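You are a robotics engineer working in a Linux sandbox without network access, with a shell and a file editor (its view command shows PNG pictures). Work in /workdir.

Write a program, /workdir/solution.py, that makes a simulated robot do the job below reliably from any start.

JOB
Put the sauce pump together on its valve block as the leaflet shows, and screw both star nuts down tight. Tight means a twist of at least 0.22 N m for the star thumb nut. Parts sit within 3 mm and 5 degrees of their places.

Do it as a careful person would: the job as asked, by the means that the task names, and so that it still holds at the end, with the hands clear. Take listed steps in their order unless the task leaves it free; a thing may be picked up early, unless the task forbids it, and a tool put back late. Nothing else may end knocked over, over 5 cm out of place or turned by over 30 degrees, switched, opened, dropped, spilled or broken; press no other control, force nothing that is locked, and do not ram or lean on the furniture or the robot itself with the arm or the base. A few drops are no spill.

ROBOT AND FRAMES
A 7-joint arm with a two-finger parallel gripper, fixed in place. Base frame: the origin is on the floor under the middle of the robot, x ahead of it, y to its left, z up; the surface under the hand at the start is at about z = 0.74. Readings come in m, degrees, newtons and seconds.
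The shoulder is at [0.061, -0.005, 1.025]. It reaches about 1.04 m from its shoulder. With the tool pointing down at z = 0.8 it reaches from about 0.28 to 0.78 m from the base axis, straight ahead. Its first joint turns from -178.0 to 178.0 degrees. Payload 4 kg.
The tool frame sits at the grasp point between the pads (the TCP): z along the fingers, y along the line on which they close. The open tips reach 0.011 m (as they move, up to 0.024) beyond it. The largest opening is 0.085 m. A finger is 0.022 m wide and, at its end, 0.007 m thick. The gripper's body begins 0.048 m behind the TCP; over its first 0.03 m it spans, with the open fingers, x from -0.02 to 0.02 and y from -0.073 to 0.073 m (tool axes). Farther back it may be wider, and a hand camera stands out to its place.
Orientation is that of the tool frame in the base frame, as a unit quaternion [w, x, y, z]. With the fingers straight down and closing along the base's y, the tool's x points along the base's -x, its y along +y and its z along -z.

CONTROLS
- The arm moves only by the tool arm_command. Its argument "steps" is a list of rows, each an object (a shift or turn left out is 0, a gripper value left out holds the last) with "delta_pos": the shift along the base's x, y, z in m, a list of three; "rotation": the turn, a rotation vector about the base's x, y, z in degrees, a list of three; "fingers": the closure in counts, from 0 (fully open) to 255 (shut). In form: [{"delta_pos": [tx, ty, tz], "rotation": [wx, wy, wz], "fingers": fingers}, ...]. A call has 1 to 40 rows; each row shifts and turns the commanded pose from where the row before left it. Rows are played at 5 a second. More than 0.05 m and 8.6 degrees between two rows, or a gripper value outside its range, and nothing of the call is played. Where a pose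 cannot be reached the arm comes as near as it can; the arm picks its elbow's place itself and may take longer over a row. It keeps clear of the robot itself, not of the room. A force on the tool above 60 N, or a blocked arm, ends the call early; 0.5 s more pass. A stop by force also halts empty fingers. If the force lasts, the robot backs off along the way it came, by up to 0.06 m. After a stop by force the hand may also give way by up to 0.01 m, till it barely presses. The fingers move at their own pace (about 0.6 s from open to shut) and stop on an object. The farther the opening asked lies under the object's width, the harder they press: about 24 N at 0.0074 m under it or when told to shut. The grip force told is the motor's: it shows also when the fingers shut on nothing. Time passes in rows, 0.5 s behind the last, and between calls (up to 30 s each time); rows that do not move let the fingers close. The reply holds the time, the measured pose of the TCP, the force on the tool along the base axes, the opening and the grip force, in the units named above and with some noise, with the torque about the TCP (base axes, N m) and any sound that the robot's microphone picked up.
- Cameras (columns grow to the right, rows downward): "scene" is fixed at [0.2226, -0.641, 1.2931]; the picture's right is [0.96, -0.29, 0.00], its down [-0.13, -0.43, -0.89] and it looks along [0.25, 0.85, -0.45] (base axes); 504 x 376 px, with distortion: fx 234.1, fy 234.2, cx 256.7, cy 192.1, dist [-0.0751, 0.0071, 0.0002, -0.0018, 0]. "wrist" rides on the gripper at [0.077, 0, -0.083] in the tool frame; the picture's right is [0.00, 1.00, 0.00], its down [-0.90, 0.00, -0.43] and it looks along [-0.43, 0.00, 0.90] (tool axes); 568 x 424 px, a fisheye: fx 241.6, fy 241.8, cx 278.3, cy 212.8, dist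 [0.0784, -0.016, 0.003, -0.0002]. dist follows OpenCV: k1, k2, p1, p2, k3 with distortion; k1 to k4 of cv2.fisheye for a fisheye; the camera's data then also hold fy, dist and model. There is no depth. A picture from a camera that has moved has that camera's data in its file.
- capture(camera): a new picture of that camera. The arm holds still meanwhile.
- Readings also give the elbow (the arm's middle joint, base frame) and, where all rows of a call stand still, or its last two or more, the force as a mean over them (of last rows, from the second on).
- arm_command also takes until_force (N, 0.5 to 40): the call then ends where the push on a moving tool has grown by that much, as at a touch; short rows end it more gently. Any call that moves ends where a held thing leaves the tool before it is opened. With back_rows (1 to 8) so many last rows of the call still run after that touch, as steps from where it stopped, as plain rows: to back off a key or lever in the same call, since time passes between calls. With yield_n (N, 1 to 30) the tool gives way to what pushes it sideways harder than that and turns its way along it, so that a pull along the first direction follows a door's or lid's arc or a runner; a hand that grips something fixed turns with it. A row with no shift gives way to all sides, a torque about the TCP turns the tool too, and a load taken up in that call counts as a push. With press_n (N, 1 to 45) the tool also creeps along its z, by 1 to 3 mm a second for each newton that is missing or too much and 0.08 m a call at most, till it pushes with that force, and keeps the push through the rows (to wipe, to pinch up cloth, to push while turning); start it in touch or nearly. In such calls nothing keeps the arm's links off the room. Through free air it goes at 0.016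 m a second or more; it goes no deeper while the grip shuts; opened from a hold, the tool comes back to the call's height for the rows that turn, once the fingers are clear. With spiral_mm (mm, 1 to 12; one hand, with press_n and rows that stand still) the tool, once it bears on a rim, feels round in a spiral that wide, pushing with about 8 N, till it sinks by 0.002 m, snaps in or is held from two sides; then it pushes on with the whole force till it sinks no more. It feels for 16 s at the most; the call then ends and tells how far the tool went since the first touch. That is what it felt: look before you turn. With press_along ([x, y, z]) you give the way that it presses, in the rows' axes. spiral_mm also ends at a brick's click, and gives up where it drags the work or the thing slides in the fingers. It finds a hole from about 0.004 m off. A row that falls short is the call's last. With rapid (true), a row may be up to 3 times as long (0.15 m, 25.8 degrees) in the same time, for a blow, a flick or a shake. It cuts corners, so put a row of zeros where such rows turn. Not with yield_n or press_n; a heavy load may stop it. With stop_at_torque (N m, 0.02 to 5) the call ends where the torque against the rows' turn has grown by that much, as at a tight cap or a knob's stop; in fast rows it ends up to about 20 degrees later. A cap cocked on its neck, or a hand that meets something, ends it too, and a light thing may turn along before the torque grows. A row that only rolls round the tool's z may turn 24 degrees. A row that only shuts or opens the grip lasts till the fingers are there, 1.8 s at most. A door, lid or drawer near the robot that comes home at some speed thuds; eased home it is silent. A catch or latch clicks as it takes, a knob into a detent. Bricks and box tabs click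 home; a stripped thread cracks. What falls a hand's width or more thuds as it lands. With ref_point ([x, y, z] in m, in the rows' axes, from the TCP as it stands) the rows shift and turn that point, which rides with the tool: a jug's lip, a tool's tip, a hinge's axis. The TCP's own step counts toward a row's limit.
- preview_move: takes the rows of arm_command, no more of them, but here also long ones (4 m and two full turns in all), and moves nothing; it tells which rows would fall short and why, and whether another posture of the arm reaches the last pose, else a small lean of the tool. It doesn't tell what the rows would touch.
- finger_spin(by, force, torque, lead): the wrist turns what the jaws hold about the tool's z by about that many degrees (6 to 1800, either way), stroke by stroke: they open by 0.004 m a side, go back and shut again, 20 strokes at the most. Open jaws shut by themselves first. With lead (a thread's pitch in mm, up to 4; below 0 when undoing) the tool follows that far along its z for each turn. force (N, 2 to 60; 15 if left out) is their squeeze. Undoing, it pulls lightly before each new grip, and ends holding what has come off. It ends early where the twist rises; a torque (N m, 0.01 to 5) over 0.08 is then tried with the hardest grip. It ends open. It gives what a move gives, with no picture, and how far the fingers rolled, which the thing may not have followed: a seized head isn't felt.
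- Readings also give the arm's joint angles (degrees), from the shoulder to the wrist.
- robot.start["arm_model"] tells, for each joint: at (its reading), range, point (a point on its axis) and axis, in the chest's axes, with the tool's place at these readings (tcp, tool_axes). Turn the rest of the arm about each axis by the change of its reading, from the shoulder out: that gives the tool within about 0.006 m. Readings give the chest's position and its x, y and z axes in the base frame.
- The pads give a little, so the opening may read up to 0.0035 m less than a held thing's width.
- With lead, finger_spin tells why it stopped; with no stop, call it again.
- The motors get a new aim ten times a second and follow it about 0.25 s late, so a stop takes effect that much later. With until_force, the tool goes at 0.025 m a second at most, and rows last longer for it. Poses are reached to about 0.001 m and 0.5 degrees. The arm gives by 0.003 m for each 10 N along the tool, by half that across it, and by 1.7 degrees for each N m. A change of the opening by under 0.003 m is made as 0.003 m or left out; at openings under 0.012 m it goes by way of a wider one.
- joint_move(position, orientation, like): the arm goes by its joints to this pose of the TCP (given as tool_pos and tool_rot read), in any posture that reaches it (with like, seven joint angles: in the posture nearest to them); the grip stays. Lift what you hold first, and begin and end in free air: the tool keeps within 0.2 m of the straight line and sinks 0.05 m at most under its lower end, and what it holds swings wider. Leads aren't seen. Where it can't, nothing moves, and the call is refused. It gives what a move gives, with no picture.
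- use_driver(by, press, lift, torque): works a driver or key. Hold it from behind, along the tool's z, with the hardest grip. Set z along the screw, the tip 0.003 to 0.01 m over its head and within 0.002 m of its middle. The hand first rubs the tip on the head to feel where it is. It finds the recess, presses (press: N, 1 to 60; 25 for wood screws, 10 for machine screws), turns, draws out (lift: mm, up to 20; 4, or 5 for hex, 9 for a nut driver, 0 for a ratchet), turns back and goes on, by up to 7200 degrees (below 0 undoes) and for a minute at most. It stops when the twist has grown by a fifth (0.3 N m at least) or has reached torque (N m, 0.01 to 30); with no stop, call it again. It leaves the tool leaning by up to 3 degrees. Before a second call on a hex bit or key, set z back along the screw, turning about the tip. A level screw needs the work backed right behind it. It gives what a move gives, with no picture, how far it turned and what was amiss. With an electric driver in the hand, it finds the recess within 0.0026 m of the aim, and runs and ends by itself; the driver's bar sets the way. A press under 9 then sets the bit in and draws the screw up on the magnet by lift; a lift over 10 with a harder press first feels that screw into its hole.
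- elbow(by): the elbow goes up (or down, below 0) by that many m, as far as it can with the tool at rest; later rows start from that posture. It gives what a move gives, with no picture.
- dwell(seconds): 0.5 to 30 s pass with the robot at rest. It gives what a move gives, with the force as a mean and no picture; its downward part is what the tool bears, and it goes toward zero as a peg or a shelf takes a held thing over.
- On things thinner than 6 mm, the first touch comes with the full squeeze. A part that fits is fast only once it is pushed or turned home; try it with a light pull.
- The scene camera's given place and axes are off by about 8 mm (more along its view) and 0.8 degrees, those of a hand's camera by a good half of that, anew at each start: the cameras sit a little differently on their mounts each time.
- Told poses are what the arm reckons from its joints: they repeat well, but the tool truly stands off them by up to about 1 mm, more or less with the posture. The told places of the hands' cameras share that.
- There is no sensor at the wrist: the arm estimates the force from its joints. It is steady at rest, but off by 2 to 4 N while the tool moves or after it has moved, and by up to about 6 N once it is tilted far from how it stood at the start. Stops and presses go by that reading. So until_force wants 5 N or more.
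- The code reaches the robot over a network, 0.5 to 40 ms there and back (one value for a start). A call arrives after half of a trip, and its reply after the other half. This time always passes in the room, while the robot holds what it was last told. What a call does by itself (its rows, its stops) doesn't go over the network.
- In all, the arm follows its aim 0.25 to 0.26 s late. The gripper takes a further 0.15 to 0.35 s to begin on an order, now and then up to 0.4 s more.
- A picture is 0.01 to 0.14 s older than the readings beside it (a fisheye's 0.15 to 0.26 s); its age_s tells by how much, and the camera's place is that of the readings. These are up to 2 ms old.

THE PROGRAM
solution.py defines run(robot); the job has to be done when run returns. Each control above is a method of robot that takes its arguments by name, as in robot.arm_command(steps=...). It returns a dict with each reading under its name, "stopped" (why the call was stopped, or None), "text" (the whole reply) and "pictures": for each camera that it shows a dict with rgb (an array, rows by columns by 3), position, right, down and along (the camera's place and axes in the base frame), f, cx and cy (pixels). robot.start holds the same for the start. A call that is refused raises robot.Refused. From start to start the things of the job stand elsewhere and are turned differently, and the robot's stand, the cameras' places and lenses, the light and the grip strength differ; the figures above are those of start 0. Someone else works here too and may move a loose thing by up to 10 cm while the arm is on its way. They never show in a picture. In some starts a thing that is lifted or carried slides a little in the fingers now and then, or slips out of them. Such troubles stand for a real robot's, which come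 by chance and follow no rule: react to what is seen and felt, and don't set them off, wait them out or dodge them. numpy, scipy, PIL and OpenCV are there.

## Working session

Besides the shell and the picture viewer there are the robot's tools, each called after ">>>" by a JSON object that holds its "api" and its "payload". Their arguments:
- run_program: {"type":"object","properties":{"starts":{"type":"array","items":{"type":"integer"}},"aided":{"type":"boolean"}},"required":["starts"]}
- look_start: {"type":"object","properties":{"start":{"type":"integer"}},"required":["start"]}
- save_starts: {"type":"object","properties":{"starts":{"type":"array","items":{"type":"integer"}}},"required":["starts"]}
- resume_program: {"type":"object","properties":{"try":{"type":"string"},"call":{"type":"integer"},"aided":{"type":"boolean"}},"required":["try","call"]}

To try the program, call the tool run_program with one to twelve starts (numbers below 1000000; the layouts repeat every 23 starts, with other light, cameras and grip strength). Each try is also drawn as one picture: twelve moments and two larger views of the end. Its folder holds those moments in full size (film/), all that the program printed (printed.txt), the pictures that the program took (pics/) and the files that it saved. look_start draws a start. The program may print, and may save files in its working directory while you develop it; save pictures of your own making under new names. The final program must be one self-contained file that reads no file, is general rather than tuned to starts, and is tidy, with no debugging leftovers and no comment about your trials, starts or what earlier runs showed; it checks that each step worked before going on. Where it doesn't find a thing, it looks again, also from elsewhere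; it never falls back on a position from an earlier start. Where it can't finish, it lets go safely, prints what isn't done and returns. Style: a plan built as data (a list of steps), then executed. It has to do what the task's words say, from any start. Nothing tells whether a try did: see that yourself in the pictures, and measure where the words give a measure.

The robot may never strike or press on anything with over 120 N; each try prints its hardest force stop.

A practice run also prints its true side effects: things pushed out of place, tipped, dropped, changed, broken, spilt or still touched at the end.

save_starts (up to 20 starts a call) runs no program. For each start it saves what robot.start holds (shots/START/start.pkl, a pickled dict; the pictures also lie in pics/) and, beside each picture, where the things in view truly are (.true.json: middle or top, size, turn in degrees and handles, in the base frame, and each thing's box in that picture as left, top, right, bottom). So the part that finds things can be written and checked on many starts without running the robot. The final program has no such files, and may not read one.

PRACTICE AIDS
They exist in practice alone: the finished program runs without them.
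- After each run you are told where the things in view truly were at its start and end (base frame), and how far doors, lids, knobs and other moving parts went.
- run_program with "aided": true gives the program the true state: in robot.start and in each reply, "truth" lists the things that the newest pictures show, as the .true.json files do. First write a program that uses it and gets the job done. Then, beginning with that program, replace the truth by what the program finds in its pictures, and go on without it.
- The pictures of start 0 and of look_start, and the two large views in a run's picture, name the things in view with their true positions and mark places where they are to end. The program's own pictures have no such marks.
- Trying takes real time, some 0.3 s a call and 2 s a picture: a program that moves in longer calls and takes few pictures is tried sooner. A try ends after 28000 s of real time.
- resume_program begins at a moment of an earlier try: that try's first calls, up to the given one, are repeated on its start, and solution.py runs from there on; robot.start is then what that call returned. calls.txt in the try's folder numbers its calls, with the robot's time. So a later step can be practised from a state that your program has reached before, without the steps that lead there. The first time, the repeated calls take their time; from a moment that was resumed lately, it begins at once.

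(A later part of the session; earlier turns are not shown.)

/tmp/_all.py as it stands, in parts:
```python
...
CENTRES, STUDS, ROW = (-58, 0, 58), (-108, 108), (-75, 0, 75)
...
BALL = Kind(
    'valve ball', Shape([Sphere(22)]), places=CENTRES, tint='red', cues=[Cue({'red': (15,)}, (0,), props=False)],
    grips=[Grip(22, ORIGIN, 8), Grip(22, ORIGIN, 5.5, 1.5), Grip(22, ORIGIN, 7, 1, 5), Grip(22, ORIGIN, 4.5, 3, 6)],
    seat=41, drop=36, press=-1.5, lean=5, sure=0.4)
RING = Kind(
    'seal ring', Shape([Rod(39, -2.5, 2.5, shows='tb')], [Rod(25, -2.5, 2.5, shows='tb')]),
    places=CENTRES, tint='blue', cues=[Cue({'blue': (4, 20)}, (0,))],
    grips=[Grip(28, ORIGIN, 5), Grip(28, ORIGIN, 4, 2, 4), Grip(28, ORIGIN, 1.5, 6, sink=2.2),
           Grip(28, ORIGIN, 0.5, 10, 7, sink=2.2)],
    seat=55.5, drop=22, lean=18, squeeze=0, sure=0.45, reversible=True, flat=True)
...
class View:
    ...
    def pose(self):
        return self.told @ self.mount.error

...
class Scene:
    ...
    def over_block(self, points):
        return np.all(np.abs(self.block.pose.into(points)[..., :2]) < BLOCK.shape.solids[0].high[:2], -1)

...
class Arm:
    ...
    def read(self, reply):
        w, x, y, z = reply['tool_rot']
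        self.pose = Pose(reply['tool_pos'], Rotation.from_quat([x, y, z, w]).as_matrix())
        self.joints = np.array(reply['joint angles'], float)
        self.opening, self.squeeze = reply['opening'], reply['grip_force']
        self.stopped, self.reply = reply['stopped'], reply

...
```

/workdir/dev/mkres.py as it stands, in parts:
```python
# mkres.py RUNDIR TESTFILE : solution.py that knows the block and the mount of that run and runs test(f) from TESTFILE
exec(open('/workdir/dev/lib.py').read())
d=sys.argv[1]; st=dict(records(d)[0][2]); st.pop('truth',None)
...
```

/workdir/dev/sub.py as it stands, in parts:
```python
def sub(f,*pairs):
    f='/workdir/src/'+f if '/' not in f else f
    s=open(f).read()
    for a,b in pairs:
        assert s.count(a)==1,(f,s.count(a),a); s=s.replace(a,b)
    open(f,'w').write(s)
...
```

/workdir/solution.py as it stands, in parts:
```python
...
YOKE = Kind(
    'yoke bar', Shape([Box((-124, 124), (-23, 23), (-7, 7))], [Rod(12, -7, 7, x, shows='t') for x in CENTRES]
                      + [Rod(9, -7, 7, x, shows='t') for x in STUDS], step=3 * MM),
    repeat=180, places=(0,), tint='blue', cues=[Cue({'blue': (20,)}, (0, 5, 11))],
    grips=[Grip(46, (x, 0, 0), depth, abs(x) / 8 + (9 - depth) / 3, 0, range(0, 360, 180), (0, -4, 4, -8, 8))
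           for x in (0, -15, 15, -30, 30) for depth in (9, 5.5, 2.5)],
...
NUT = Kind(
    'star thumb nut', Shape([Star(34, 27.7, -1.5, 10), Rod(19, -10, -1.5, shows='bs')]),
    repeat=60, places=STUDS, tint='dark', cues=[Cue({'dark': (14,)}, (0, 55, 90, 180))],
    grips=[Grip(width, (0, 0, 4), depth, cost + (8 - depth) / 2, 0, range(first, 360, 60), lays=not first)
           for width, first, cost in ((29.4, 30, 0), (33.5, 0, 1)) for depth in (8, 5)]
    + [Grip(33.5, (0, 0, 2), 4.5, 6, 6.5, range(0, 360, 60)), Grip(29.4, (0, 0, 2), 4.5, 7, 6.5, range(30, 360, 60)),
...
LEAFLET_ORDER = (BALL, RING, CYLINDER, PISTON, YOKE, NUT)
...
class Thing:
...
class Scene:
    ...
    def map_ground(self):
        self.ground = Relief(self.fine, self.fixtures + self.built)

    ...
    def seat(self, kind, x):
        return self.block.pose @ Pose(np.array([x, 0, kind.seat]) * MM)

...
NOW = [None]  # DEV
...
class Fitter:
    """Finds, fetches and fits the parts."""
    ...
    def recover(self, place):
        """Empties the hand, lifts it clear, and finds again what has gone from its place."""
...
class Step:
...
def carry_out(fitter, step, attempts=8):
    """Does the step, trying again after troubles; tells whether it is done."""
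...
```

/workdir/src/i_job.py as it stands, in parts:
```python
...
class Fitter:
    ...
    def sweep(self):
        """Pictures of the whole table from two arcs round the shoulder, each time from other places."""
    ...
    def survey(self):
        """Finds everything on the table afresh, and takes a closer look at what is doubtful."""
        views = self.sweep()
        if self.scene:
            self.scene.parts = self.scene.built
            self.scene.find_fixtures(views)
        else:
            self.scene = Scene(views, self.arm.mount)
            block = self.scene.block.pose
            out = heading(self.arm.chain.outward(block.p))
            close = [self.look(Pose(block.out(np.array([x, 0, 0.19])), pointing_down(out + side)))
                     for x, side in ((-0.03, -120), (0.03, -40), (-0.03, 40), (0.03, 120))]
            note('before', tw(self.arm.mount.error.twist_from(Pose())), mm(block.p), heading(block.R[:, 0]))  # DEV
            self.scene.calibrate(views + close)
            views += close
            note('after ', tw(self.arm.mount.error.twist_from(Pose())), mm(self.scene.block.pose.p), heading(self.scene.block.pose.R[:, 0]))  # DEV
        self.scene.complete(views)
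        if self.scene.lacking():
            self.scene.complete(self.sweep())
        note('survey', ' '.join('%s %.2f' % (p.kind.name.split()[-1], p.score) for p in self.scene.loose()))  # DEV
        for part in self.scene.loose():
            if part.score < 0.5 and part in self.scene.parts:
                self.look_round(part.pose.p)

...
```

```bash
cd /workdir && for p in "113 612" "117 547" "112 546"; do set -- $p; grep -n "" runs/042_start$1/calls.txt | head -2 | cut -c1-150; python3 - <<E
import re
L=open('runs/042_start$1/calls.txt').read().splitlines()
for l in L:
    m=re.findall(r'[\d.]+',l)
    try:
        if abs(float(m[1])-$2)<3: print(l[:120])
    except: pass
E
done; awk '$1>120 && $1<200' runs/042_start112/log.txt | cut -c1-170
```

```text
1:1 0.0 s capture
2:2 6.3 s arm_command
367 611.2 s arm_command
368 612.8 s arm_command
369 613.9 s arm_command
1:1 0.0 s capture
2:2 6.7 s arm_command
347 546.1 s arm_command
348 547.2 s arm_command
349 548.4 s arm_command
350 549.5 s arm_command
1:1 0.0 s capture
2:2 6.3 s arm_command
358 545.5 s arm_command
359 546.6 s arm_command
360 547.5 s arm_command
361 548.6 s arm_command
 121.7    sighting 0.75 62 0.2 0.1 -0.0/-0.0 0.0 0.0 | TRUE 0.1 -0.1 -0.0 tilt 151 (0)
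 121.7 grasp seal ring [542.7 395.5 760.5] tilt 0 cost 0.6 slant 0 grip 0 open 57
 125.5    watch seal ring True 0.90 (0.84) -0.0 -0.2 0.0/-0.0 0.0 0.3 | TRUE 0.3 -0.3 -0.5 tilt 0 (0)
 125.5 grasp seal ring [542.7 395.3 760.5] tilt 0 cost 0.2 slant 0 grip 0 open 57
 127.4    watch seal ring True 0.93 (0.84) -0.2 0.3 0.0/0.0 0.0 0.0 | TRUE 0.5 -0.5 -0.5 tilt 0 (0)
 132.5    closed 28.8 3.0 off 0.3 0.7 -0.7/0.2 0.2 -0.0 |
 132.5    taken 0.85 -0.0 0.1 -1.1/0.1 -0.5 -0.0 | TRUE 0.3 0.1 -0.1 tilt 0 (1)
 134.3    hold 0.90 0.1 0.0 -0.2/0.0 -0.0 -0.1 | 0.90 0.6 0.0 -1.0/0.0 0.8 -0.0 | A TRUE 0.5 0.0 -0.3 tilt 0 (1)
 134.3 seat seal ring cost 0.2 drop 16.0
 140.0 DROP seal ring [-58.2   0.3 104.2]
 140.0    stop lag 0.0 the held thing left the tool [0.4, 0.3, 0.3]
 157.8    sighting 0.16 687 0.1 0.5 -0.7/-0.1 -0.2 0.0 | TRUE -15.9 -10.1 10.5 tilt 0 (0)
 157.8    sighting 0.00 813 0.1 0.4 -0.7/0.1 -0.1 0.0 | TRUE -15.9 -68.1 10.5 tilt 0 (0)
 157.8    sighting 0.00 818 -0.1 -0.5 0.3/0.3 -0.1 -0.0 | TRUE -15.9 -126.1 10.5 tilt 0 (0)
 157.8 round [594.6 111.9 844.2] bar 0.91 tilt 0 cylinder 0.85 tilt 0 piston 0.80 tilt 0 piston 0.75 tilt 0 ring 0.87 tilt 0 lacking 0
 157.8 grasp seal ring [542.6 469.9 760.4] tilt 0 cost 0.6 slant 0 grip 0 open 57
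 163.9    watch seal ring True 0.90 (0.85) 0.1 0.3 -0.0/0.0 -0.0 -0.0 | TRUE 0.3 -0.1 -0.4 tilt 0 (0)
 163.9 grasp seal ring [542.7 470.1 760.4] tilt 0 cost 0.2 slant 0 grip 0 open 57
 165.7    watch seal ring True 0.92 (0.85) 0.0 0.2 0.0/-0.0 0.0 -0.0 | TRUE 0.3 -0.3 -0.4 tilt 0 (0)
 170.3    closed 26.9 4.2 off -0.3 -0.0 0.6/0.0 -0.0 0.3 |
 170.3    taken 0.86 -0.4 0.1 0.9/-0.1 -0.4 -0.2 | TRUE 1.0 0.2 -0.9 tilt 0 (1)
 172.1    hold 0.91 -0.1 -0.0 0.1/0.0 0.1 0.0 | 0.91 -1.0 -0.0 1.4/0.0 -1.2 0.0 | A TRUE 1.3 -0.2 -0.3 tilt 0 (1)
 172.1 seat seal ring cost 0.2 drop 18.9
 176.5    hold 0.77 0.0 -0.0 0.1/0.1 -0.4 0.1 | 0.79 -0.8 -0.1 1.3/0.0 -2.2 0.1 | A TRUE 0.9 0.2 -0.8 tilt 0 (0)
 176.5    block 0.0 -0.3 0.4/0.0 -0.0 0.0 | 0.81 1066
 179.0    left -0.9 0.2 -1.7/-0.2 -0.1 0.0 | [0.2, -0.3, 1.0] [-0.11, 0.04, 0.13]
 181.6    sighting 0.43 312 0.1 0.1 -0.1/-0.1 -0.1 0.0 | TRUE -0.9 -0.1 11.5 tilt 59 (0)
 184.5    tamped [ 0.5 -0.4  0.1]
 187.5    sighting 0.50 277 -0.4 0.3 -0.3/-0.2 -0.1 0.0 | TRUE -0.9 -0.1 11.5 tilt 59 (0)
 190.7    stop lag 1.1 stopped in row 5: the force on the tool changed by as much as was asked; the commanded pose now lies on the row's line, as far along as the tool go
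 191.4    tamped [0.2 0.3 3.1]
 193.8    sighting 0.44 312 0.0 0.2 -0.2/-0.2 -0.1 0.0 | TRUE -0.9 -0.1 11.5 tilt 60 (0)
 196.9    tamped [ 0.2 -0.6 -0.2]
 199.3    sighting 0.43 321 -0.2 0.5 -0.1/-0.1 -0.0 0.0 | TRUE -0.9 -0.1 11.5 tilt 60 (0)
```

```bash
cd /workdir && cat > dev/t_edge.py <<'E'
def note(*w):
    if w[0].split()[0] in ("round","shove","grasp","aside","survey","stop","closed","taken","down","left"): print("%6.1f"%NOW[0].reply["time_s"],*w)
def test(f):
    sc,arm=f.scene,f.arm
    sc.parts=[Thing(k,sc.seat(k,x),0.7,seat=x) for k in LEAFLET_ORDER[:4] for x in k.places]+[p for p in sc.parts if p.kind is NUT]; sc.map_ground()
    f.recover(None)
    print(carry_out(f,Step('yoke',Fitter.fit_part,(YOKE,0)),4))
E
python3 dev/mkres.py runs/042_start113 dev/t_edge.py && python3 -m pyflakes solution.py | head -3
```

```text
python3.13: No module named pyflakes
```

>>> {"api": "resume_program", "payload": {"try": "042_start113", "call": 368}}

```text
start 113: the program ran to its end; ended at 708 s after 51 calls; force stops 0; side effects: none; picture: runs/043_start113/film.png
truly, at the start (base frame, m): valve ball middle [0.459, 0.032, 0.751], turned -125.0 degrees; seal ring middle [0.52, 0.319, 0.76], turned 86.0 degrees; pump cylinder middle [0.571, 0.452, 0.775], turned 102.0 degrees; piston middle [0.67, -0.05, 0.784], turned 99.0 degrees; valve ball middle [0.786, 0.182, 0.751], turned 68.0 degrees; seal ring middle [0.515, 0.244, 0.76], turned 86.0 degrees; pump cylinder middle [0.688, 0.439, 0.775], turned -167.0 degrees; piston middle [0.528, -0.408, 0.792], turned 52.0 degrees; valve ball middle [0.412, 0.274, 0.759], turned 118.0 degrees; seal ring middle [0.51, 0.169, 0.76], turned 86.0 degrees; pump cylinder middle [0.389, 0.044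, 0.775], turned -112.0 degrees; piston middle [0.542, -0.071, 0.784], turned -176.0 degrees; yoke bar middle [0.622, -0.409, 0.763], turned 84.0 degrees; star thumb nut middle [0.486, -0.042, 0.75], turned -54.0 degrees; star thumb nut middle [0.735, -0.496, 0.758], turned 33.0 degrees; seal drain board middle [0.527, 0.243, 0.749], turned -94.0 degrees
truly, at the end (base frame, m): pump cylinder middle [0.595, -0.087, 0.833], turned 25.0 degrees; piston middle [0.595, -0.03, 0.842], turned 100.0 degrees; pump cylinder middle [0.594, 0.028, 0.833], turned -161.0 degrees; piston middle [0.595, -0.087, 0.842], turned 100.0 degrees; pump cylinder middle [0.595, -0.03, 0.833], turned -154.0 degrees; piston middle [0.594, 0.028, 0.842], turned -161.0 degrees; yoke bar middle [0.595, -0.03, 0.875], turned -90.0 degrees; star thumb nut middle [0.406, -0.049, 0.753], turned -73.0 degrees; star thumb nut middle [0.735, -0.496, 0.758], turned 33.0 degrees; leaflet middle [0.91, -0.07, 0.873], turned -90.0 degrees; seal drain board middle [0.528, 0.243, 0.749], turned -94.0 degrees; piston drain board middle [0.644, -0.359, 0.75], turned -98.0 degrees
 631.2 round [515.3 -26.7 930.8] bar 0.89 tilt 89 nut 0.56 tilt 57 lacking 0
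 631.2 grasp yoke bar [511.6 -32.3 763.8] tilt 89 cost 106.6 slant 24 grip 15 open 24
 641.2 grasp yoke bar [511.7 -32.1 763.6] tilt 89 cost 105.3 slant 16 grip 15 open 24
 647.6    closed 14.0 25.0 off -0.3 -0.2 -0.1/-0.2 -0.1 0.4 |
 647.6    taken 0.94 1.1 0.1 0.3/-0.2 -0.2 0.0 | 
 649.4 aside yoke bar [496.  454.  761.2] tilt 135 drop 0.0
 657.2    stop lag 1.8 stopped in row 5: the force on the tool changed by as much as was asked; the commanded pose now lies on the row's line, as far along as the tool got [1.7, -4.1, 1.7]
 657.2    down -0.5 0.2 -1.3/0.3 0.2 -0.1 |
 681.5 round [496.  454.  761.2] bar 0.95 tilt 3 lacking 0
 681.5 grasp yoke bar [500.7 448.8 751.5] tilt 3 cost 2.3 slant 3 grip 1 open 64
 686.2 grasp yoke bar [500.8 448.8 751.4] tilt 3 cost 2.1 slant 3 grip 1 open 64
 693.0    closed 46.0 30.8 off 0.1 0.1 0.1/-0.1 0.2 0.1 |
 693.0    taken 0.97 -0.1 0.3 0.3/-0.8 0.5 0.3 | 
 705.9    left 0.0 0.3 -0.7/-0.1 -0.3 0.1 | [1.4, -0.2, 0.9] [-0.26, -0.01, 0.06]
True
```

```bash
cd /workdir && python3 dev/mkres.py runs/042_start117 dev/t_edge.py; grep -E " (13[89]|14[01])\.[0-9] s" runs/042_start112/calls.txt
```

```text
91 138.9 s arm_command
92 140.0 s arm_command
93 141.1 s arm_command
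```

>>> {"api": "resume_program", "payload": {"try": "042_start117", "call": 348}}

```text
start 117: the program ran to its end; ended at 630 s after 50 calls; force stops 0; side effects: none; picture: runs/044_start117/film.png
truly, at the start (base frame, m): valve ball middle [0.485, 0.167, 0.751], turned -87.0 degrees; seal ring middle [0.524, 0.521, 0.76], turned 92.0 degrees; pump cylinder middle [0.439, 0.229, 0.775], turned 9.0 degrees; piston middle [0.725, 0.148, 0.784], turned 76.0 degrees; valve ball middle [0.371, 0.391, 0.751], turned 122.0 degrees; seal ring middle [0.526, 0.446, 0.76], turned 92.0 degrees; pump cylinder middle [0.694, 0.255, 0.775], turned -91.0 degrees; piston middle [0.442, 0.091, 0.784], turned -27.0 degrees; valve ball middle [0.42, 0.53, 0.759], turned -137.0 degrees; seal ring middle [0.528, 0.371, 0.76], turned 92.0 degrees; pump cylinder middle [0.673, 0.073, 0.775], turned 72.0 degrees; piston middle [0.703, -0.024, 0.784], turned -39.0 degrees; yoke bar middle [0.584, -0.227, 0.765], turned 91.0 degrees; star thumb nut middle [0.434, 0.017, 0.75], turned 118.0 degrees; star thumb nut middle [0.845, -0.17, 0.75], turned 106.0 degrees
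truly, at the end (base frame, m): pump cylinder middle [0.595, 0.062, 0.833], turned -19.0 degrees; piston middle [0.595, 0.178, 0.842], turned 74.0 degrees; pump cylinder middle [0.596, 0.121, 0.833], turned -105.0 degrees; piston middle [0.595, 0.061, 0.842], turned -26.0 degrees; pump cylinder middle [0.595, 0.178, 0.833], turned 69.0 degrees; piston middle [0.596, 0.121, 0.842], turned -16.0 degrees; yoke bar middle [0.596, 0.12, 0.875], turned 90.0 degrees; star thumb nut middle [0.434, 0.017, 0.75], turned 118.0 degrees; star thumb nut middle [0.845, -0.17, 0.75], turned 106.0 degrees; leaflet middle [0.889, 0.128, 0.873], turned -80.0 degrees; piston drain board middle [0.542, -0.168, 0.75], turned -87.0 degrees; seal drain board middle [0.538, 0.446, 0.749], turned -88.0 degrees
 563.3 round [540.4 105.5 941.2] nut 0.72 tilt 0 bar 0.77 tilt 85 lacking 0
 563.3 grasp yoke bar [495.1 120.7 803.1] tilt 85 cost 101.3 slant 5 grip 15 open 40
 571.1 grasp yoke bar [500.5 119.  805.1] tilt 85 cost 101.0 slant 5 grip 15 open 40
 579.3    closed 14.0 35.2 off -0.2 0.6 0.7/-0.4 0.2 -0.1 |
 579.3    taken 0.86 1.2 0.1 0.8/0.6 -0.4 -0.2 | 
 581.1 aside yoke bar [ 568.  -372.   761.2] tilt 45 drop 0.0
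 588.8    stop lag 2.2 stopped in row 5: the force on the tool changed by as much as was asked; the commanded pose now lies on the row's line, as far along as the tool got [1.3, -0.2, 0.9]
 588.8    down -0.8 0.5 -0.3/-0.3 0.1 -0.2 |
 604.3 round [ 568.  -372.   761.2] bar 0.96 tilt 0 lacking 0
 604.3 grasp yoke bar [ 566.2 -365.8  746.9] tilt 0 cost 2.2 slant 0 grip 1 open 64
 608.6 grasp yoke bar [ 566.2 -365.7  746.8] tilt 0 cost 1.9 slant 0 grip 1 open 64
 615.2    closed 46.0 43.3 off -0.3 1.0 -0.4/-0.1 -0.0 0.1 |
 615.2    taken 0.97 0.5 0.3 0.0/-0.5 -0.2 0.1 | 
 627.0    left 0.5 0.5 -1.2/-0.0 -0.1 0.0 | [-1.5, -0.4, 2.0] [0.08, -0.02, 0.16]
True
```

```bash
cd /workdir && cat > dev/t_ringtop.py <<'E'
def note(*w):
    if w[0].split()[0] in ("round","shove","grasp","aside","survey","stop","closed","taken","down","left","sighting","tamped"): print("%6.1f"%NOW[0].reply["time_s"],*[str(x)[:90] for x in w])
def test(f):
    sc,arm=f.scene,f.arm
    sc.parts=[Thing(BALL,sc.seat(BALL,x),0.7,seat=x) for x in CENTRES]; sc.map_ground()
    f.recover(None)
    for x in CENTRES: print(carry_out(f,Step('ring',Fitter.fit_part,(RING,x)),4))
E
python3 dev/mkres.py runs/042_start112 dev/t_ringtop.py
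```

```text
(no output)
```

>>> {"api": "resume_program", "payload": {"try": "042_start112", "call": 92}}

```text
start 112: the program ran to its end; ended at 1200 s after 546 calls; force stops 0; side effects: none; picture: runs/045_start112/film.png
truly, at the start (base frame, m): valve ball middle [0.408, 0.441, 0.751], turned -125.0 degrees; seal ring middle [0.543, 0.545, 0.76], turned 90.0 degrees; pump cylinder middle [0.438, 0.245, 0.775], turned -147.0 degrees; piston middle [0.452, 0.101, 0.784], turned 171.0 degrees; valve ball middle [0.759, 0.606, 0.751], turned -38.0 degrees; seal ring middle [0.543, 0.47, 0.76], turned 90.0 degrees; pump cylinder middle [0.703, 0.206, 0.775], turned -27.0 degrees; piston middle [0.494, 0.153, 0.784], turned -82.0 degrees; valve ball middle [0.798, 0.541, 0.751], turned -142.0 degrees; seal ring middle [0.543, 0.395, 0.76], turned 90.0 degrees; pump cylinder middle [0.754, 0.295, 0.775], turned 35.0 degrees; piston middle [0.372, -0.077, 0.784], turned -128.0 degrees; yoke bar middle [0.73, -0.049, 0.747], turned -84.0 degrees; star thumb nut middle [0.73, -0.29, 0.75], turned 26.0 degrees; star thumb nut middle [0.389, 0.053, 0.75], turned -94.0 degrees
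truly, at the end (base frame, m): seal ring middle [0.598, 0.114, 0.81], turned 58.0 degrees; pump cylinder middle [0.438, 0.245, 0.775], turned -147.0 degrees; piston middle [0.452, 0.101, 0.784], turned 171.0 degrees; valve ball middle [0.595, 0.228, 0.781], turned -77.0 degrees; seal ring middle [0.593, 0.112, 0.807], turned 16.0 degrees; pump cylinder middle [0.703, 0.206, 0.775], turned -27.0 degrees; piston middle [0.494, 0.153, 0.784], turned -82.0 degrees; valve ball middle [0.595, 0.171, 0.781], turned -159.0 degrees; seal ring middle [0.578, 0.102, 0.806], turned 31.0 degrees; pump cylinder middle [0.754, 0.295, 0.775], turned 35.0 degrees; piston middle [0.372, -0.077, 0.784], turned -128.0 degrees; yoke bar middle [0.73, -0.049, 0.747], turned -84.0 degrees; star thumb nut middle [0.73, -0.29, 0.75], turned 26.0 degrees; star thumb nut middle [0.389, 0.053, 0.75], turned -94.0 degrees; piston drain board middle [0.555, -0.13, 0.75], turned -90.0 degrees
asured one [-0.3, -0.1, 0.3]
ring: the seal ring left the fingers
 512.9    sighting 0.27 766 -0.0 0.3 -0.5/-0.1 0.0 0.0 | 
 512.9    sighting 0.00 832 -0.0 0.3 -0.8/0.1 -0.1 0.0 | 
 512.9    sighting 0.00 826 -0.4 -0.4 0.1/0.3 -0.1 0.0 | 
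 512.9 round [591.1 115.6 834.7] bar 0.90 tilt 0 cylinder 0.83 tilt 0 piston 0.79 tilt 0 piston 0.76 tilt 0 ring 0.64 tilt  lacking 2
 529.7    sighting 0.32 745 0.2 -0.2 0.1/0.0 0.1 0.0 | 
 529.7    sighting 0.00 987 0.2 -0.1 -1.4/-0.2 -0.2 0.0 | 
 529.7    sighting 0.00 948 -0.2 0.4 -0.7/-0.1 -0.3 -0.0 | 
 529.7 round [594.9 170.1 740. ] bar 0.90 tilt 0 cylinder 0.86 tilt 0 cylinder 0.86 tilt 0 piston 0.79 tilt 0 piston 0.76 t lacking 2
 598.6 survey bar 0.91 cylinder 0.79 cylinder 0.77 cylinder 0.74 nut 0.70 nut 0.69 piston 0.75 piston 0.
ring: no seal ring lay so that the hand could take it
 616.2 round [ 350.8 -244.8 1040.2] piston 0.73 tilt 0 lacking 3
 684.9 survey bar 0.92 cylinder 0.76 cylinder 0.76 cylinder 0.75 nut 0.72 nut 0.65 piston 0.73 piston 0.
ring: no seal ring lay so that the hand could take it
False
ring: no seal ring lay so that the hand could take it
 700.5 round [ 303.4 -291.7 1041.6]  lacking 3
 767.3 survey bar 0.91 cylinder 0.79 cylinder 0.75 cylinder 0.72 nut 0.74 nut 0.71 piston 0.75 piston 0.
ring: no seal ring lay so that the hand could take it
 784.7 round [ 388.4 -191.4 1041.2] piston 0.84 tilt 0 lacking 3
 855.5 survey bar 0.91 cylinder 0.81 cylinder 0.75 cylinder 0.75 nut 0.71 nut 0.70 piston 0.76 piston 0.
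ring: no seal ring lay so that the hand could take it
 873.1 round [ 350.6 -244.9 1040.8] piston 0.73 tilt 0 lacking 3
 942.5 survey bar 0.92 cylinder 0.77 cylinder 0.76 cylinder 0.76 nut 0.73 nut 0.66 piston 0.75 piston 0.
ring: no seal ring lay so that the hand could take it
False
ring: no seal ring lay so that the hand could take it
 958.1 round [ 303.9 -291.7 1042.4]  lacking 3
1024.8 survey bar 0.91 cylinder 0.79 cylinder 0.74 cylinder 0.71 nut 0.73 nut 0.73 piston 0.75 piston 0.
ring: no seal ring lay so that the hand could take it
1042.2 round [ 389.7 -190.6 1041.4] piston 0.85 tilt 0 lacking 3
1111.8 survey bar 0.91 cylinder 0.81 cylinder 0.76 cylinder 0.75 nut 0.72 nut 0.71 piston 0.76 piston 0.
ring: no seal ring lay so that the hand could take it
1129.6 round [ 352.  -245.6 1041.2] piston 0.74 tilt 0 lacking 3
1199.5 survey bar 0.92 cylinder 0.76 cylinder 0.76 cylinder 0.76 nut 0.72 nut 0.65 piston 0.75 piston 0.
ring: no seal ring lay so that the hand could take it
False
```

```bash
cd /workdir && ls runs/045_start112 | head; head -70 runs/045_start112/printed.txt | cut -c1-190
```

```text
calls.txt
film
film.png
pics
printed.txt
solution.py
 158.9    sighting 0.17 688 0.2 0.4 -0.8/-0.1 -0.2 0.0 | 
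 158.9    sighting 0.00 842 -0.0 0.2 -0.7/0.1 0.0 0.0 | 
 158.9    sighting 0.00 808 -0.3 -0.7 0.4/0.3 -0.1 -0.0 | 
 158.9 round [594.6 112.1 844.2] ring 0.88 tilt 0 cylinder 0.84 tilt 0 piston 0.77 tilt 0 piston 0.75 tilt 0 lacking 8
 198.5    sighting 0.23 708 0.1 -0.0 -0.4/0.1 0.1 -0.0 | 
 198.5    sighting 0.00 965 0.2 -0.1 -1.4/-0.2 -0.1 0.0 | 
 198.5    sighting 0.00 949 -0.2 0.3 -0.8/-0.0 -0.3 0.0 | 
 198.5 round [594.9 170.1 740. ] ring 0.90 tilt 0 cylinder 0.86 tilt 0 piston 0.78 tilt 0 piston 0.75 tilt 0 lacking 8
 278.4 survey bar 0.92 ring 0.84 ring 0.83 cylinder 0.78 cylinder 0.77 cylinder 0.77 nut 0.73 nut 0.65 p
 278.4 grasp seal ring [542.7 469.5 760.4] tilt 0 cost 0.2 slant 0 grip 0 open 57
 286.2 grasp seal ring [542.6 470.  760.5] tilt 0 cost 0.2 slant 0 grip 0 open 57
 292.5    closed 27.2 3.3 off 0.7 -0.4 0.4/-0.1 0.3 0.0 |
 292.5    taken 0.85 -1.2 0.3 0.6/0.0 -0.2 0.1 | 
 321.7    stop lag 2.1 stopped in row 5: the force on the tool changed by as much as was asked; the commanded pos [0.9, 0.4, 0.6]
 322.4    left 0.5 -0.3 1.8/-0.4 -0.4 0.1 | [1.1, 0.2, 4.3] [-0.13, 0.3, -0.01]
 325.0    sighting 0.28 402 -0.2 0.3 -0.1/-0.1 -0.1 0.0 | 
 328.4    stop lag 1.4 stopped in row 6: the force on the tool changed by as much as was asked; the commanded pos [0.1, 0.8, -0.8]
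 329.1    tamped [-0.  -0.1  0. ]
 332.1    sighting 0.30 406 -0.2 0.2 -0.1/-0.1 -0.1 0.0 | 
 335.2    tamped [ 0.1 -0.3 -0.3]
 337.6    sighting 0.32 357 -0.3 0.2 -0.2/-0.2 -0.1 0.0 | 
 340.7    tamped [-0.1 -0.2 -0.2]
 343.1    sighting 0.25 364 0.0 -0.3 -0.2/-0.1 -0.1 0.0 | 
 344.8    sighting 0.32 298 0.2 -0.3 -0.0/-0.0 -0.0 -0.0 | 
 351.4    sighting 0.26 373 0.4 0.3 0.1/-0.1 0.0 0.0 | 
ring: the seal ring is not in its place
 368.8    sighting 0.36 742 0.1 0.1 -0.3/-0.1 0.1 -0.0 | 
 368.8    sighting 0.00 840 0.1 0.3 -0.6/0.1 -0.0 0.0 | 
 368.8    sighting 0.00 819 -0.0 -0.8 0.4/0.3 -0.1 -0.0 | 
 368.8 round [594.9 112.1 795.5] bar 0.92 tilt 0 cylinder 0.84 tilt 0 piston 0.75 tilt 0 piston 0.79 tilt 0 ring 0.66 tilt  lacking 1
 385.1    sighting 0.30 711 -0.0 0.0 -0.4/0.0 0.0 0.0 | 
 385.1    sighting 0.00 953 0.1 0.4 -1.2/-0.3 -0.0 0.0 | 
 385.1    sighting 0.00 926 0.0 0.4 -1.5/-0.4 -0.4 -0.0 | 
 385.1 round [594.9 170.1 740. ] bar 0.92 tilt 0 cylinder 0.85 tilt 0 cylinder 0.84 tilt 0 piston 0.75 tilt 0 piston 0.79 t lacking 1
 451.5 survey bar 0.90 ring 0.79 cylinder 0.81 cylinder 0.79 cylinder 0.74 nut 0.72 nut 0.66 piston 0.73
 451.5 grasp seal ring [542.2 544.9 760.6] tilt 0 cost 1.1 slant 8 grip 0 open 57
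 458.7 grasp seal ring [542.6 545.5 760.5] tilt 0 cost 1.0 slant 8 grip 0 open 57
 465.1    closed 27.5 3.4 off -0.4 -0.2 0.6/-0.2 0.2 -0.1 |
 465.1    taken 0.87 0.9 0.2 0.9/-0.0 -0.3 -0.0 | 
 496.9    stop lag 0.0 stopped in row 3: the held thing left the tool; the commanded pose is now the measured one [-0.3, -0.1, 0.3]
ring: the seal ring left the fingers
 512.9    sighting 0.27 766 -0.0 0.3 -0.5/-0.1 0.0 0.0 | 
 512.9    sighting 0.00 832 -0.0 0.3 -0.8/0.1 -0.1 0.0 | 
 512.9    sighting 0.00 826 -0.4 -0.4 0.1/0.3 -0.1 0.0 | 
 512.9 round [591.1 115.6 834.7] bar 0.90 tilt 0 cylinder 0.83 tilt 0 piston 0.79 tilt 0 piston 0.76 tilt 0 ring 0.64 tilt  lacking 2
 529.7    sighting 0.32 745 0.2 -0.2 0.1/0.0 0.1 0.0 | 
 529.7    sighting 0.00 987 0.2 -0.1 -1.4/-0.2 -0.2 0.0 | 
 529.7    sighting 0.00 948 -0.2 0.4 -0.7/-0.1 -0.3 -0.0 | 
 529.7 round [594.9 170.1 740. ] bar 0.90 tilt 0 cylinder 0.86 tilt 0 cylinder 0.86 tilt 0 piston 0.79 tilt 0 piston 0.76 t lacking 2
 598.6 survey bar 0.91 cylinder 0.79 cylinder 0.77 cylinder 0.74 nut 0.70 nut 0.69 piston 0.75 piston 0.
ring: no seal ring lay so that the hand could take it
 616.2 round [ 350.8 -244.8 1040.2] piston 0.73 tilt 0 lacking 3
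 684.9 survey bar 0.92 cylinder 0.76 cylinder 0.76 cylinder 0.75 nut 0.72 nut 0.65 piston 0.73 piston 0.
ring: no seal ring lay so that the hand could take it
False
ring: no seal ring lay so that the hand could take it
 700.5 round [ 303.4 -291.7 1041.6]  lacking 3
 767.3 survey bar 0.91 cylinder 0.79 cylinder 0.75 cylinder 0.72 nut 0.74 nut 0.71 piston 0.75 piston 0.
ring: no seal ring lay so that the hand could take it
 784.7 round [ 388.4 -191.4 1041.2] piston 0.84 tilt 0 lacking 3
 855.5 survey bar 0.91 cylinder 0.81 cylinder 0.75 cylinder 0.75 nut 0.71 nut 0.70 piston 0.76 piston 0.
ring: no seal ring lay so that the hand could take it
 873.1 round [ 350.6 -244.9 1040.8] piston 0.73 tilt 0 lacking 3
 942.5 survey bar 0.92 cylinder 0.77 cylinder 0.76 cylinder 0.76 nut 0.73 nut 0.66 piston 0.75 piston 0.
ring: no seal ring lay so that the hand could take it
False
ring: no seal ring lay so that the hand could take it
 958.1 round [ 303.9 -291.7 1042.4]  lacking 3
1024.8 survey bar 0.91 cylinder 0.79 cylinder 0.74 cylinder 0.71 nut 0.73 nut 0.73 piston 0.75 piston 0.
ring: no seal ring lay so that the hand could take it
```

```bash
cd /workdir && python3 - <<'E'
import sys; sys.path.insert(0,'/workdir/dev')
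from sub import sub
sub('i_job.py',
("""        \"\"\"Finds everything on the table afresh, and takes a closer look at what is doubtful.\"\"\"
        views = self.sweep()
        if self.scene:
            self.scene.parts = self.scene.built
""","""        \"\"\"Finds everything that is not on the block afresh, and takes a closer look at what is doubtful.\"\"\"
        views = self.sweep()
        if self.scene:
            self.scene.parts = [part for part in self.scene.parts if self.scene.over_block(part.pose.p)]
"""))
E
sed -i 's/for x in CENTRES: print(carry_out(f,Step(.ring.,Fitter.fit_part,(RING,x)),4))/for x in CENTRES:\n        if not carry_out(f,Step("ring",Fitter.fit_part,(RING,x)),3): return/' dev/t_ringtop.py; cat dev/t_ringtop.py; python3 dev/mkres.py runs/042_start112 dev/t_ringtop.py
```

```text
def note(*w):
    if w[0].split()[0] in ("round","shove","grasp","aside","survey","stop","closed","taken","down","left","sighting","tamped"): print("%6.1f"%NOW[0].reply["time_s"],*[str(x)[:90] for x in w])
def test(f):
    sc,arm=f.scene,f.arm
    sc.parts=[Thing(BALL,sc.seat(BALL,x),0.7,seat=x) for x in CENTRES]; sc.map_ground()
    f.recover(None)
    for x in CENTRES:
        if not carry_out(f,Step("ring",Fitter.fit_part,(RING,x)),3): return
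```

>>> {"api": "resume_program", "payload": {"try": "042_start112", "call": 92}}

```text
start 112: the program ran to its end; ended at 544 s after 197 calls; force stops 0; side effects: none; picture: runs/046_start112/film.png
truly, at the start (base frame, m): valve ball middle [0.408, 0.441, 0.751], turned -125.0 degrees; seal ring middle [0.543, 0.545, 0.76], turned 90.0 degrees; pump cylinder middle [0.438, 0.245, 0.775], turned -147.0 degrees; piston middle [0.452, 0.101, 0.784], turned 171.0 degrees; valve ball middle [0.759, 0.606, 0.751], turned -38.0 degrees; seal ring middle [0.543, 0.47, 0.76], turned 90.0 degrees; pump cylinder middle [0.703, 0.206, 0.775], turned -27.0 degrees; piston middle [0.494, 0.153, 0.784], turned -82.0 degrees; valve ball middle [0.798, 0.541, 0.751], turned -142.0 degrees; seal ring middle [0.543, 0.395, 0.76], turned 90.0 degrees; pump cylinder middle [0.754, 0.295, 0.775], turned 35.0 degrees; piston middle [0.372, -0.077, 0.784], turned -128.0 degrees; yoke bar middle [0.73, -0.049, 0.747], turned -84.0 degrees; star thumb nut middle [0.73, -0.29, 0.75], turned 26.0 degrees; star thumb nut middle [0.389, 0.053, 0.75], turned -94.0 degrees
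truly, at the end (base frame, m): seal ring middle [0.595, 0.171, 0.795], turned 57.0 degrees; pump cylinder middle [0.438, 0.245, 0.775], turned -147.0 degrees; piston middle [0.452, 0.101, 0.784], turned 171.0 degrees; valve ball middle [0.595, 0.228, 0.781], turned -77.0 degrees; seal ring middle [0.595, 0.227, 0.795], turned 49.0 degrees; pump cylinder middle [0.703, 0.206, 0.775], turned -27.0 degrees; piston middle [0.494, 0.153, 0.784], turned -82.0 degrees; seal ring middle [0.593, 0.11, 0.802], turned 27.0 degrees; pump cylinder middle [0.754, 0.295, 0.775], turned 35.0 degrees; piston middle [0.372, -0.077, 0.784], turned -128.0 degrees; yoke bar middle [0.73, -0.049, 0.747], turned -84.0 degrees; star thumb nut middle [0.73, -0.29, 0.75], turned 26.0 degrees; star thumb nut middle [0.389, 0.053, 0.75], turned -94.0 degrees; seal drain board middle [0.555, 0.47, 0.749], turned -90.0 degrees; leaflet middle [0.911, 0.052, 0.873], turned -91.0 degrees; piston drain board middle [0.555, -0.13, 0.75], turned -90.0 degrees
ed pos [0.2, -0.3, -0.1]
 421.2    stop lag 1.8 stopped in row 3: the force on the tool changed by as much as was asked; the commanded pos [0.1, 0.4, -0.9]
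 422.3    stop lag 1.7 stopped in row 2: the force on the tool changed by as much as was asked; the commanded pos [0.3, 0.1, -0.5]
 422.3    tamped [0.7 0.3 6.4]
 424.5    sighting 0.41 418 -0.6 0.5 -0.1/-0.1 -0.1 -0.0 | 
 427.6    stop lag 1.8 stopped in row 5: the force on the tool changed by as much as was asked; the commanded pos [-0.5, 0.6, 0.8]
 428.6    stop lag 1.9 stopped in row 2: the force on the tool changed by as much as was asked; the commanded pos [-0.8, 0.6, 1.3]
 428.6    tamped [ 0.9 -0.3  5.9]
 430.8    sighting 0.35 412 -0.1 0.4 -0.0/-0.1 -0.1 -0.0 | 
 432.6    sighting 0.49 301 0.6 -0.4 0.0/0.0 -0.0 -0.0 | 
 432.6 grasp seal ring [542.3 544.9 760.5] tilt 0 cost 1.0 slant 8 grip 0 open 57
 436.4 grasp seal ring [542.6 545.4 760.5] tilt 0 cost 0.9 slant 8 grip 0 open 57
 442.9    closed 27.2 4.1 off -0.1 0.8 0.1/0.2 0.1 0.1 |
 442.9    taken 0.87 -0.3 0.3 0.3/-0.0 -0.5 0.0 | 
 472.7    left -0.3 0.4 -2.0/0.1 -0.2 -0.1 | [-0.3, 0.4, 0.2] [-0.04, -0.05, 0.14]
 475.2    sighting 0.92 323 -0.7 0.7 -0.4/-0.2 -0.2 0.0 | 
ring: no seal ring lay so that the hand could take it
 490.4    sighting 0.00 926 -0.2 0.4 -0.7/-0.1 -0.1 -0.0 | 
 490.4 round [592.4 171.8 854.9] bar 0.91 tilt 0 cylinder 0.83 tilt 0 cylinder 0.87 tilt 0 piston 0.78 tilt 0 piston 0.72 t lacking 0
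 490.4 grasp seal ring [602.3 116.9 806.7] tilt 0 cost 9.6 slant 0 grip 2 open 57
 493.3 grasp seal ring [602.2 117.  806.7] tilt 0 cost 9.5 slant 0 grip 2 open 57
 499.4    stop lag 2.6 stopped in row 9: the force on the tool changed by as much as was asked; the commanded pos [-0.3, 1.3, 2.1]
 501.5    closed 28.5 0.1 off 1.4 0.8 3.8/-0.1 -0.1 -0.3 |
 501.5    taken 0.61 0.5 -0.4 4.1/-0.1 1.1 -0.0 | 
ring: the seal ring left the fingers
 521.2    sighting 0.00 837 0.1 -0.7 0.2/0.3 0.0 0.0 | 
 521.2 round [603.6 117.7 863. ] bar 0.93 tilt 0 cylinder 0.87 tilt 0 piston 0.78 tilt 0 piston 0.75 tilt 0 ring 0.84 tilt  lacking 0
 521.2 grasp seal ring [608.  118.2 806.8] tilt 0 cost 9.8 slant 0 grip 2 open 57
 526.6 grasp seal ring [608.  118.  806.9] tilt 0 cost 9.2 slant 0 grip 2 open 57
 534.5    closed 29.1 2.1 off 0.0 -1.0 -1.7/0.0 -0.0 0.1 |
 534.5    taken 0.87 1.6 -0.1 -2.5/-0.0 -1.6 0.1 | 
 541.4    left 0.0 0.5 -0.9/-0.3 -0.2 0.3 | [-1.3, 0.3, 4.2] [-0.24, 0.17, 0.05]
 543.8    sighting 0.89 423 0.5 -0.8 0.3/-0.2 0.3 -0.0 |
```

```bash
cd /workdir && head -50 runs/046_start112/printed.txt | cut -c1-170
```

```text
 158.8    sighting 0.18 712 0.1 0.4 -0.8/-0.1 -0.1 0.0 | 
 158.8    sighting 0.00 839 0.0 0.2 -1.0/-0.0 -0.0 -0.0 | 
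 158.8    sighting 0.00 802 -0.3 -0.7 0.2/0.2 -0.0 0.0 | 
 158.8 round [594.6 112.1 844.2] ring 0.88 tilt 0 cylinder 0.84 tilt 0 piston 0.78 tilt 0 piston 0.76 tilt 0 lacking 8
 198.0    sighting 0.22 673 0.2 -0.1 -0.3/0.1 0.1 0.0 | 
 198.0    sighting 0.00 958 0.3 0.1 -1.5/-0.2 -0.1 0.0 | 
 198.0    sighting 0.00 941 -0.3 0.4 -0.9/-0.1 -0.1 -0.0 | 
 198.0 round [594.9 170.1 740. ] ring 0.91 tilt 0 cylinder 0.87 tilt 0 piston 0.79 tilt 0 piston 0.76 tilt 0 lacking 8
 239.4 survey ring 0.91 bar 0.92 ring 0.85 ring 0.82 cylinder 0.78 cylinder 0.76 cylinder 0.76 nut 0.72 
 239.4 grasp seal ring [578.7 101.5 806.9] tilt 0 cost 8.7 slant 0 grip 2 open 57
 250.1 grasp seal ring [578.6 101.5 806.9] tilt 0 cost 8.7 slant 0 grip 2 open 57
 257.1    closed 26.9 4.9 off -0.9 0.7 -2.2/-0.1 -0.2 -0.0 |
 257.1    taken 0.88 0.0 0.2 -1.8/0.1 0.0 0.0 | 
ring: the seal ring left the fingers
 276.5    sighting 0.16 855 0.2 -0.1 -1.2/-0.1 -0.1 -0.0 | 
 276.5    sighting 0.00 841 -0.2 0.1 -1.2/0.1 -0.2 -0.0 | 
 276.5    sighting 0.00 730 -0.3 -0.4 -0.1/0.3 -0.1 -0.0 | 
 276.5 round [578.1 102.2 856.2] bar 0.92 tilt 0 cylinder 0.81 tilt 0 cylinder 0.76 tilt 0 piston 0.77 tilt 0 piston 0.76 t lacking 1
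 293.3    sighting 0.19 911 0.0 0.0 -0.3/0.1 0.1 -0.0 | 
 293.3    sighting 0.00 981 0.2 -0.1 -1.2/-0.2 0.1 0.0 | 
 293.3    sighting 0.00 967 -0.1 0.3 -0.8/-0.1 -0.1 -0.0 | 
 293.3 round [594.9 170.1 740. ] bar 0.92 tilt 0 cylinder 0.85 tilt 0 cylinder 0.86 tilt 0 piston 0.77 tilt 0 piston 0.76 t lacking 1
 363.7 survey bar 0.91 ring 0.84 ring 0.80 cylinder 0.80 cylinder 0.79 cylinder 0.74 nut 0.70 nut 0.70 p
 363.7 grasp seal ring [542.4 470.  760.6] tilt 0 cost 0.6 slant 0 grip 0 open 57
 372.2 grasp seal ring [542.3 470.4 760.6] tilt 0 cost 0.2 slant 0 grip 0 open 57
 378.1    closed 28.8 3.4 off -0.1 -0.1 0.5/0.1 -0.1 -0.1 |
 378.1    taken 0.86 0.0 0.3 0.1/0.1 -0.6 0.0 | 
 406.9    stop lag 2.0 stopped in row 4: the force on the tool changed by as much as was asked; the commanded pos [-0.2, 0.2, 1.6]
 407.6    left 0.4 0.9 3.1/-0.1 -0.3 -0.1 | [0.7, 1.6, 4.5] [0.11, -0.04, 0.01]
 410.4    sighting 0.42 397 0.1 -0.1 0.1/0.1 0.0 -0.0 | 
 413.4    stop lag 1.7 stopped in row 5: the force on the tool changed by as much as was asked; the commanded pos [0.6, 0.9, 0.2]
 414.5    stop lag 1.8 stopped in row 3: the force on the tool changed by as much as was asked; the commanded pos [0.3, 0.8, 0.6]
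 414.5    tamped [ 0.7 -0.   9.3]
 416.9    sighting 0.39 415 -0.3 0.2 0.0/-0.1 -0.0 -0.0 | 
 419.9    stop lag 2.0 stopped in row 5: the force on the tool changed by as much as was asked; the commanded pos [0.2, -0.3, -0.1]
 421.2    stop lag 1.8 stopped in row 3: the force on the tool changed by as much as was asked; the commanded pos [0.1, 0.4, -0.9]
 422.3    stop lag 1.7 stopped in row 2: the force on the tool changed by as much as was asked; the commanded pos [0.3, 0.1, -0.5]
 422.3    tamped [0.7 0.3 6.4]
 424.5    sighting 0.41 418 -0.6 0.5 -0.1/-0.1 -0.1 -0.0 | 
 427.6    stop lag 1.8 stopped in row 5: the force on the tool changed by as much as was asked; the commanded pos [-0.5, 0.6, 0.8]
 428.6    stop lag 1.9 stopped in row 2: the force on the tool changed by as much as was asked; the commanded pos [-0.8, 0.6, 1.3]
 428.6    tamped [ 0.9 -0.3  5.9]
 430.8    sighting 0.35 412 -0.1 0.4 -0.0/-0.1 -0.1 -0.0 | 
 432.6    sighting 0.49 301 0.6 -0.4 0.0/0.0 -0.0 -0.0 | 
 432.6 grasp seal ring [542.3 544.9 760.5] tilt 0 cost 1.0 slant 8 grip 0 open 57
 436.4 grasp seal ring [542.6 545.4 760.5] tilt 0 cost 0.9 slant 8 grip 0 open 57
 442.9    closed 27.2 4.1 off -0.1 0.8 0.1/0.2 0.1 0.1 |
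 442.9    taken 0.87 -0.3 0.3 0.3/-0.0 -0.5 0.0 | 
 472.7    left -0.3 0.4 -2.0/0.1 -0.2 -0.1 | [-0.3, 0.4, 0.2] [-0.04, -0.05, 0.14]
 475.2    sighting 0.92 323 -0.7 0.7 -0.4/-0.2 -0.2 0.0 | 
```

```bash
cd /workdir && grep -n capture runs/046_start112/calls.txt | awk -F'[: ]' '$3>245 && $3<295' | head -20; ls runs/046_start112/pics | grep png | tr '\n' ' ' | cut -c1-1500
```

```text
128:128 250.1 s capture
130:130 252.2 s capture
134:134 257.1 s capture
136:136 258.9 s capture
140:140 268.7 s capture
142:142 272.6 s capture
144:144 276.6 s capture
146:146 285.4 s capture
148:148 289.4 s capture
150:150 293.3 s capture
151:151 294.7 s capture
117_wrist.png 119_wrist.png 122_wrist.png 125_wrist.png 127_wrist.png 129_wrist.png 130_wrist.png 133_wrist.png 135_wrist.png 137_wrist.png 140_wrist.png 142_wrist.png 144_wrist.png 146_wrist.png 149_wrist.png 151_wrist.png 154_wrist.png 156_wrist.png 160_wrist.png 162_wrist.png 167_wrist.png 169_wrist.png 171_wrist.png 174_wrist.png 176_wrist.png 178_wrist.png 179_wrist.png 182_wrist.png 184_wrist.png 186_wrist.png 188_wrist.png 190_wrist.png 192_wrist.png 195_wrist.png 197_wrist.png 199_wrist.png 201_wrist.png 202_wrist.png 205_wrist.png 207_wrist.png 209_wrist.png 211_wrist.png 213_wrist.png 215_wrist.png 218_wrist.png 220_wrist.png 222_wrist.png 224_wrist.png 226_wrist.png 230_wrist.png 233_wrist.png 236_wrist.png 242_wrist.png 248_wrist.png 255_wrist.png 262_wrist.png 264_wrist.png 266_wrist.png 268_wrist.png 272_wrist.png 274_wrist.png 277_wrist.png 282_wrist.png 286_wrist.png 288_wrist.png 290_wrist.png 292_wrist.png 295_wrist.png 299_wrist.png 301_wrist.png 305_wrist.png 307_wrist.png 309_wrist.png 312_wrist.png 314_wrist.png 318_wrist.png 320_wrist.png 322_wrist.png 327_wrist.png 
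```

```bash
cd /workdir && python3 - <<'E'
import cv2,numpy as np,glob
fs=sorted(glob.glob('runs/046_start112/pics/*_wrist.png'))
print(len(fs),[f[-13:-10] for f in fs[:40]])
E
sed -n '128,150p' runs/046_start112/calls.txt | tr '\n' ';'
```

```text
79 ['117', '119', '122', '125', '127', '129', '130', '133', '135', '137', '140', '142', '144', '146', '149', '151', '154', '156', '160', '162', '167', '169', '171', '174', '176', '178', '179', '182', '184', '186', '188', '190', '192', '195', '197', '199', '201', '202', '205', '207']
128 250.1 s capture;129 252.2 s arm_command;130 252.2 s capture;131 253.5 s arm_command;132 255.8 s arm_command;133 257.1 s arm_command;134 257.1 s capture;135 258.9 s arm_command;136 258.9 s capture;137 260.2 s arm_command;138 261.4 s arm_command;139 268.7 s arm_command;140 268.7 s capture;141 272.6 s arm_command;142 272.6 s capture;143 276.5 s arm_command;144 276.6 s capture;145 285.4 s arm_command;146 285.4 s capture;147 289.4 s arm_command;148 289.4 s capture;149 293.3 s arm_command;150 293.3 s capture;
```

```bash
cd /workdir && python3 - <<'E'
import cv2,numpy as np,glob
fs=sorted(glob.glob('runs/046_start112/pics/*_wrist.png'))
caps=[l.split() for l in open('runs/046_start112/calls.txt') if 'capture' in l and int(l.split()[0])>92]
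print(len(caps),len(fs))
off=len(fs)-len(caps)
m={int(c[0]):f for c,f in zip(caps,fs[off:])} if off>=0 else {int(c[0]):f for c,f in zip(caps[-off:],fs)}
ims=[cv2.imread(m[k]) for k in (130,134,136,140,142,144)]
cv2.imwrite('view/a.png',cv2.resize(np.vstack([np.hstack(ims[:3]),np.hstack(ims[3:])]),None,fx=.9,fy=.9))
E
```

```text
79 79
```

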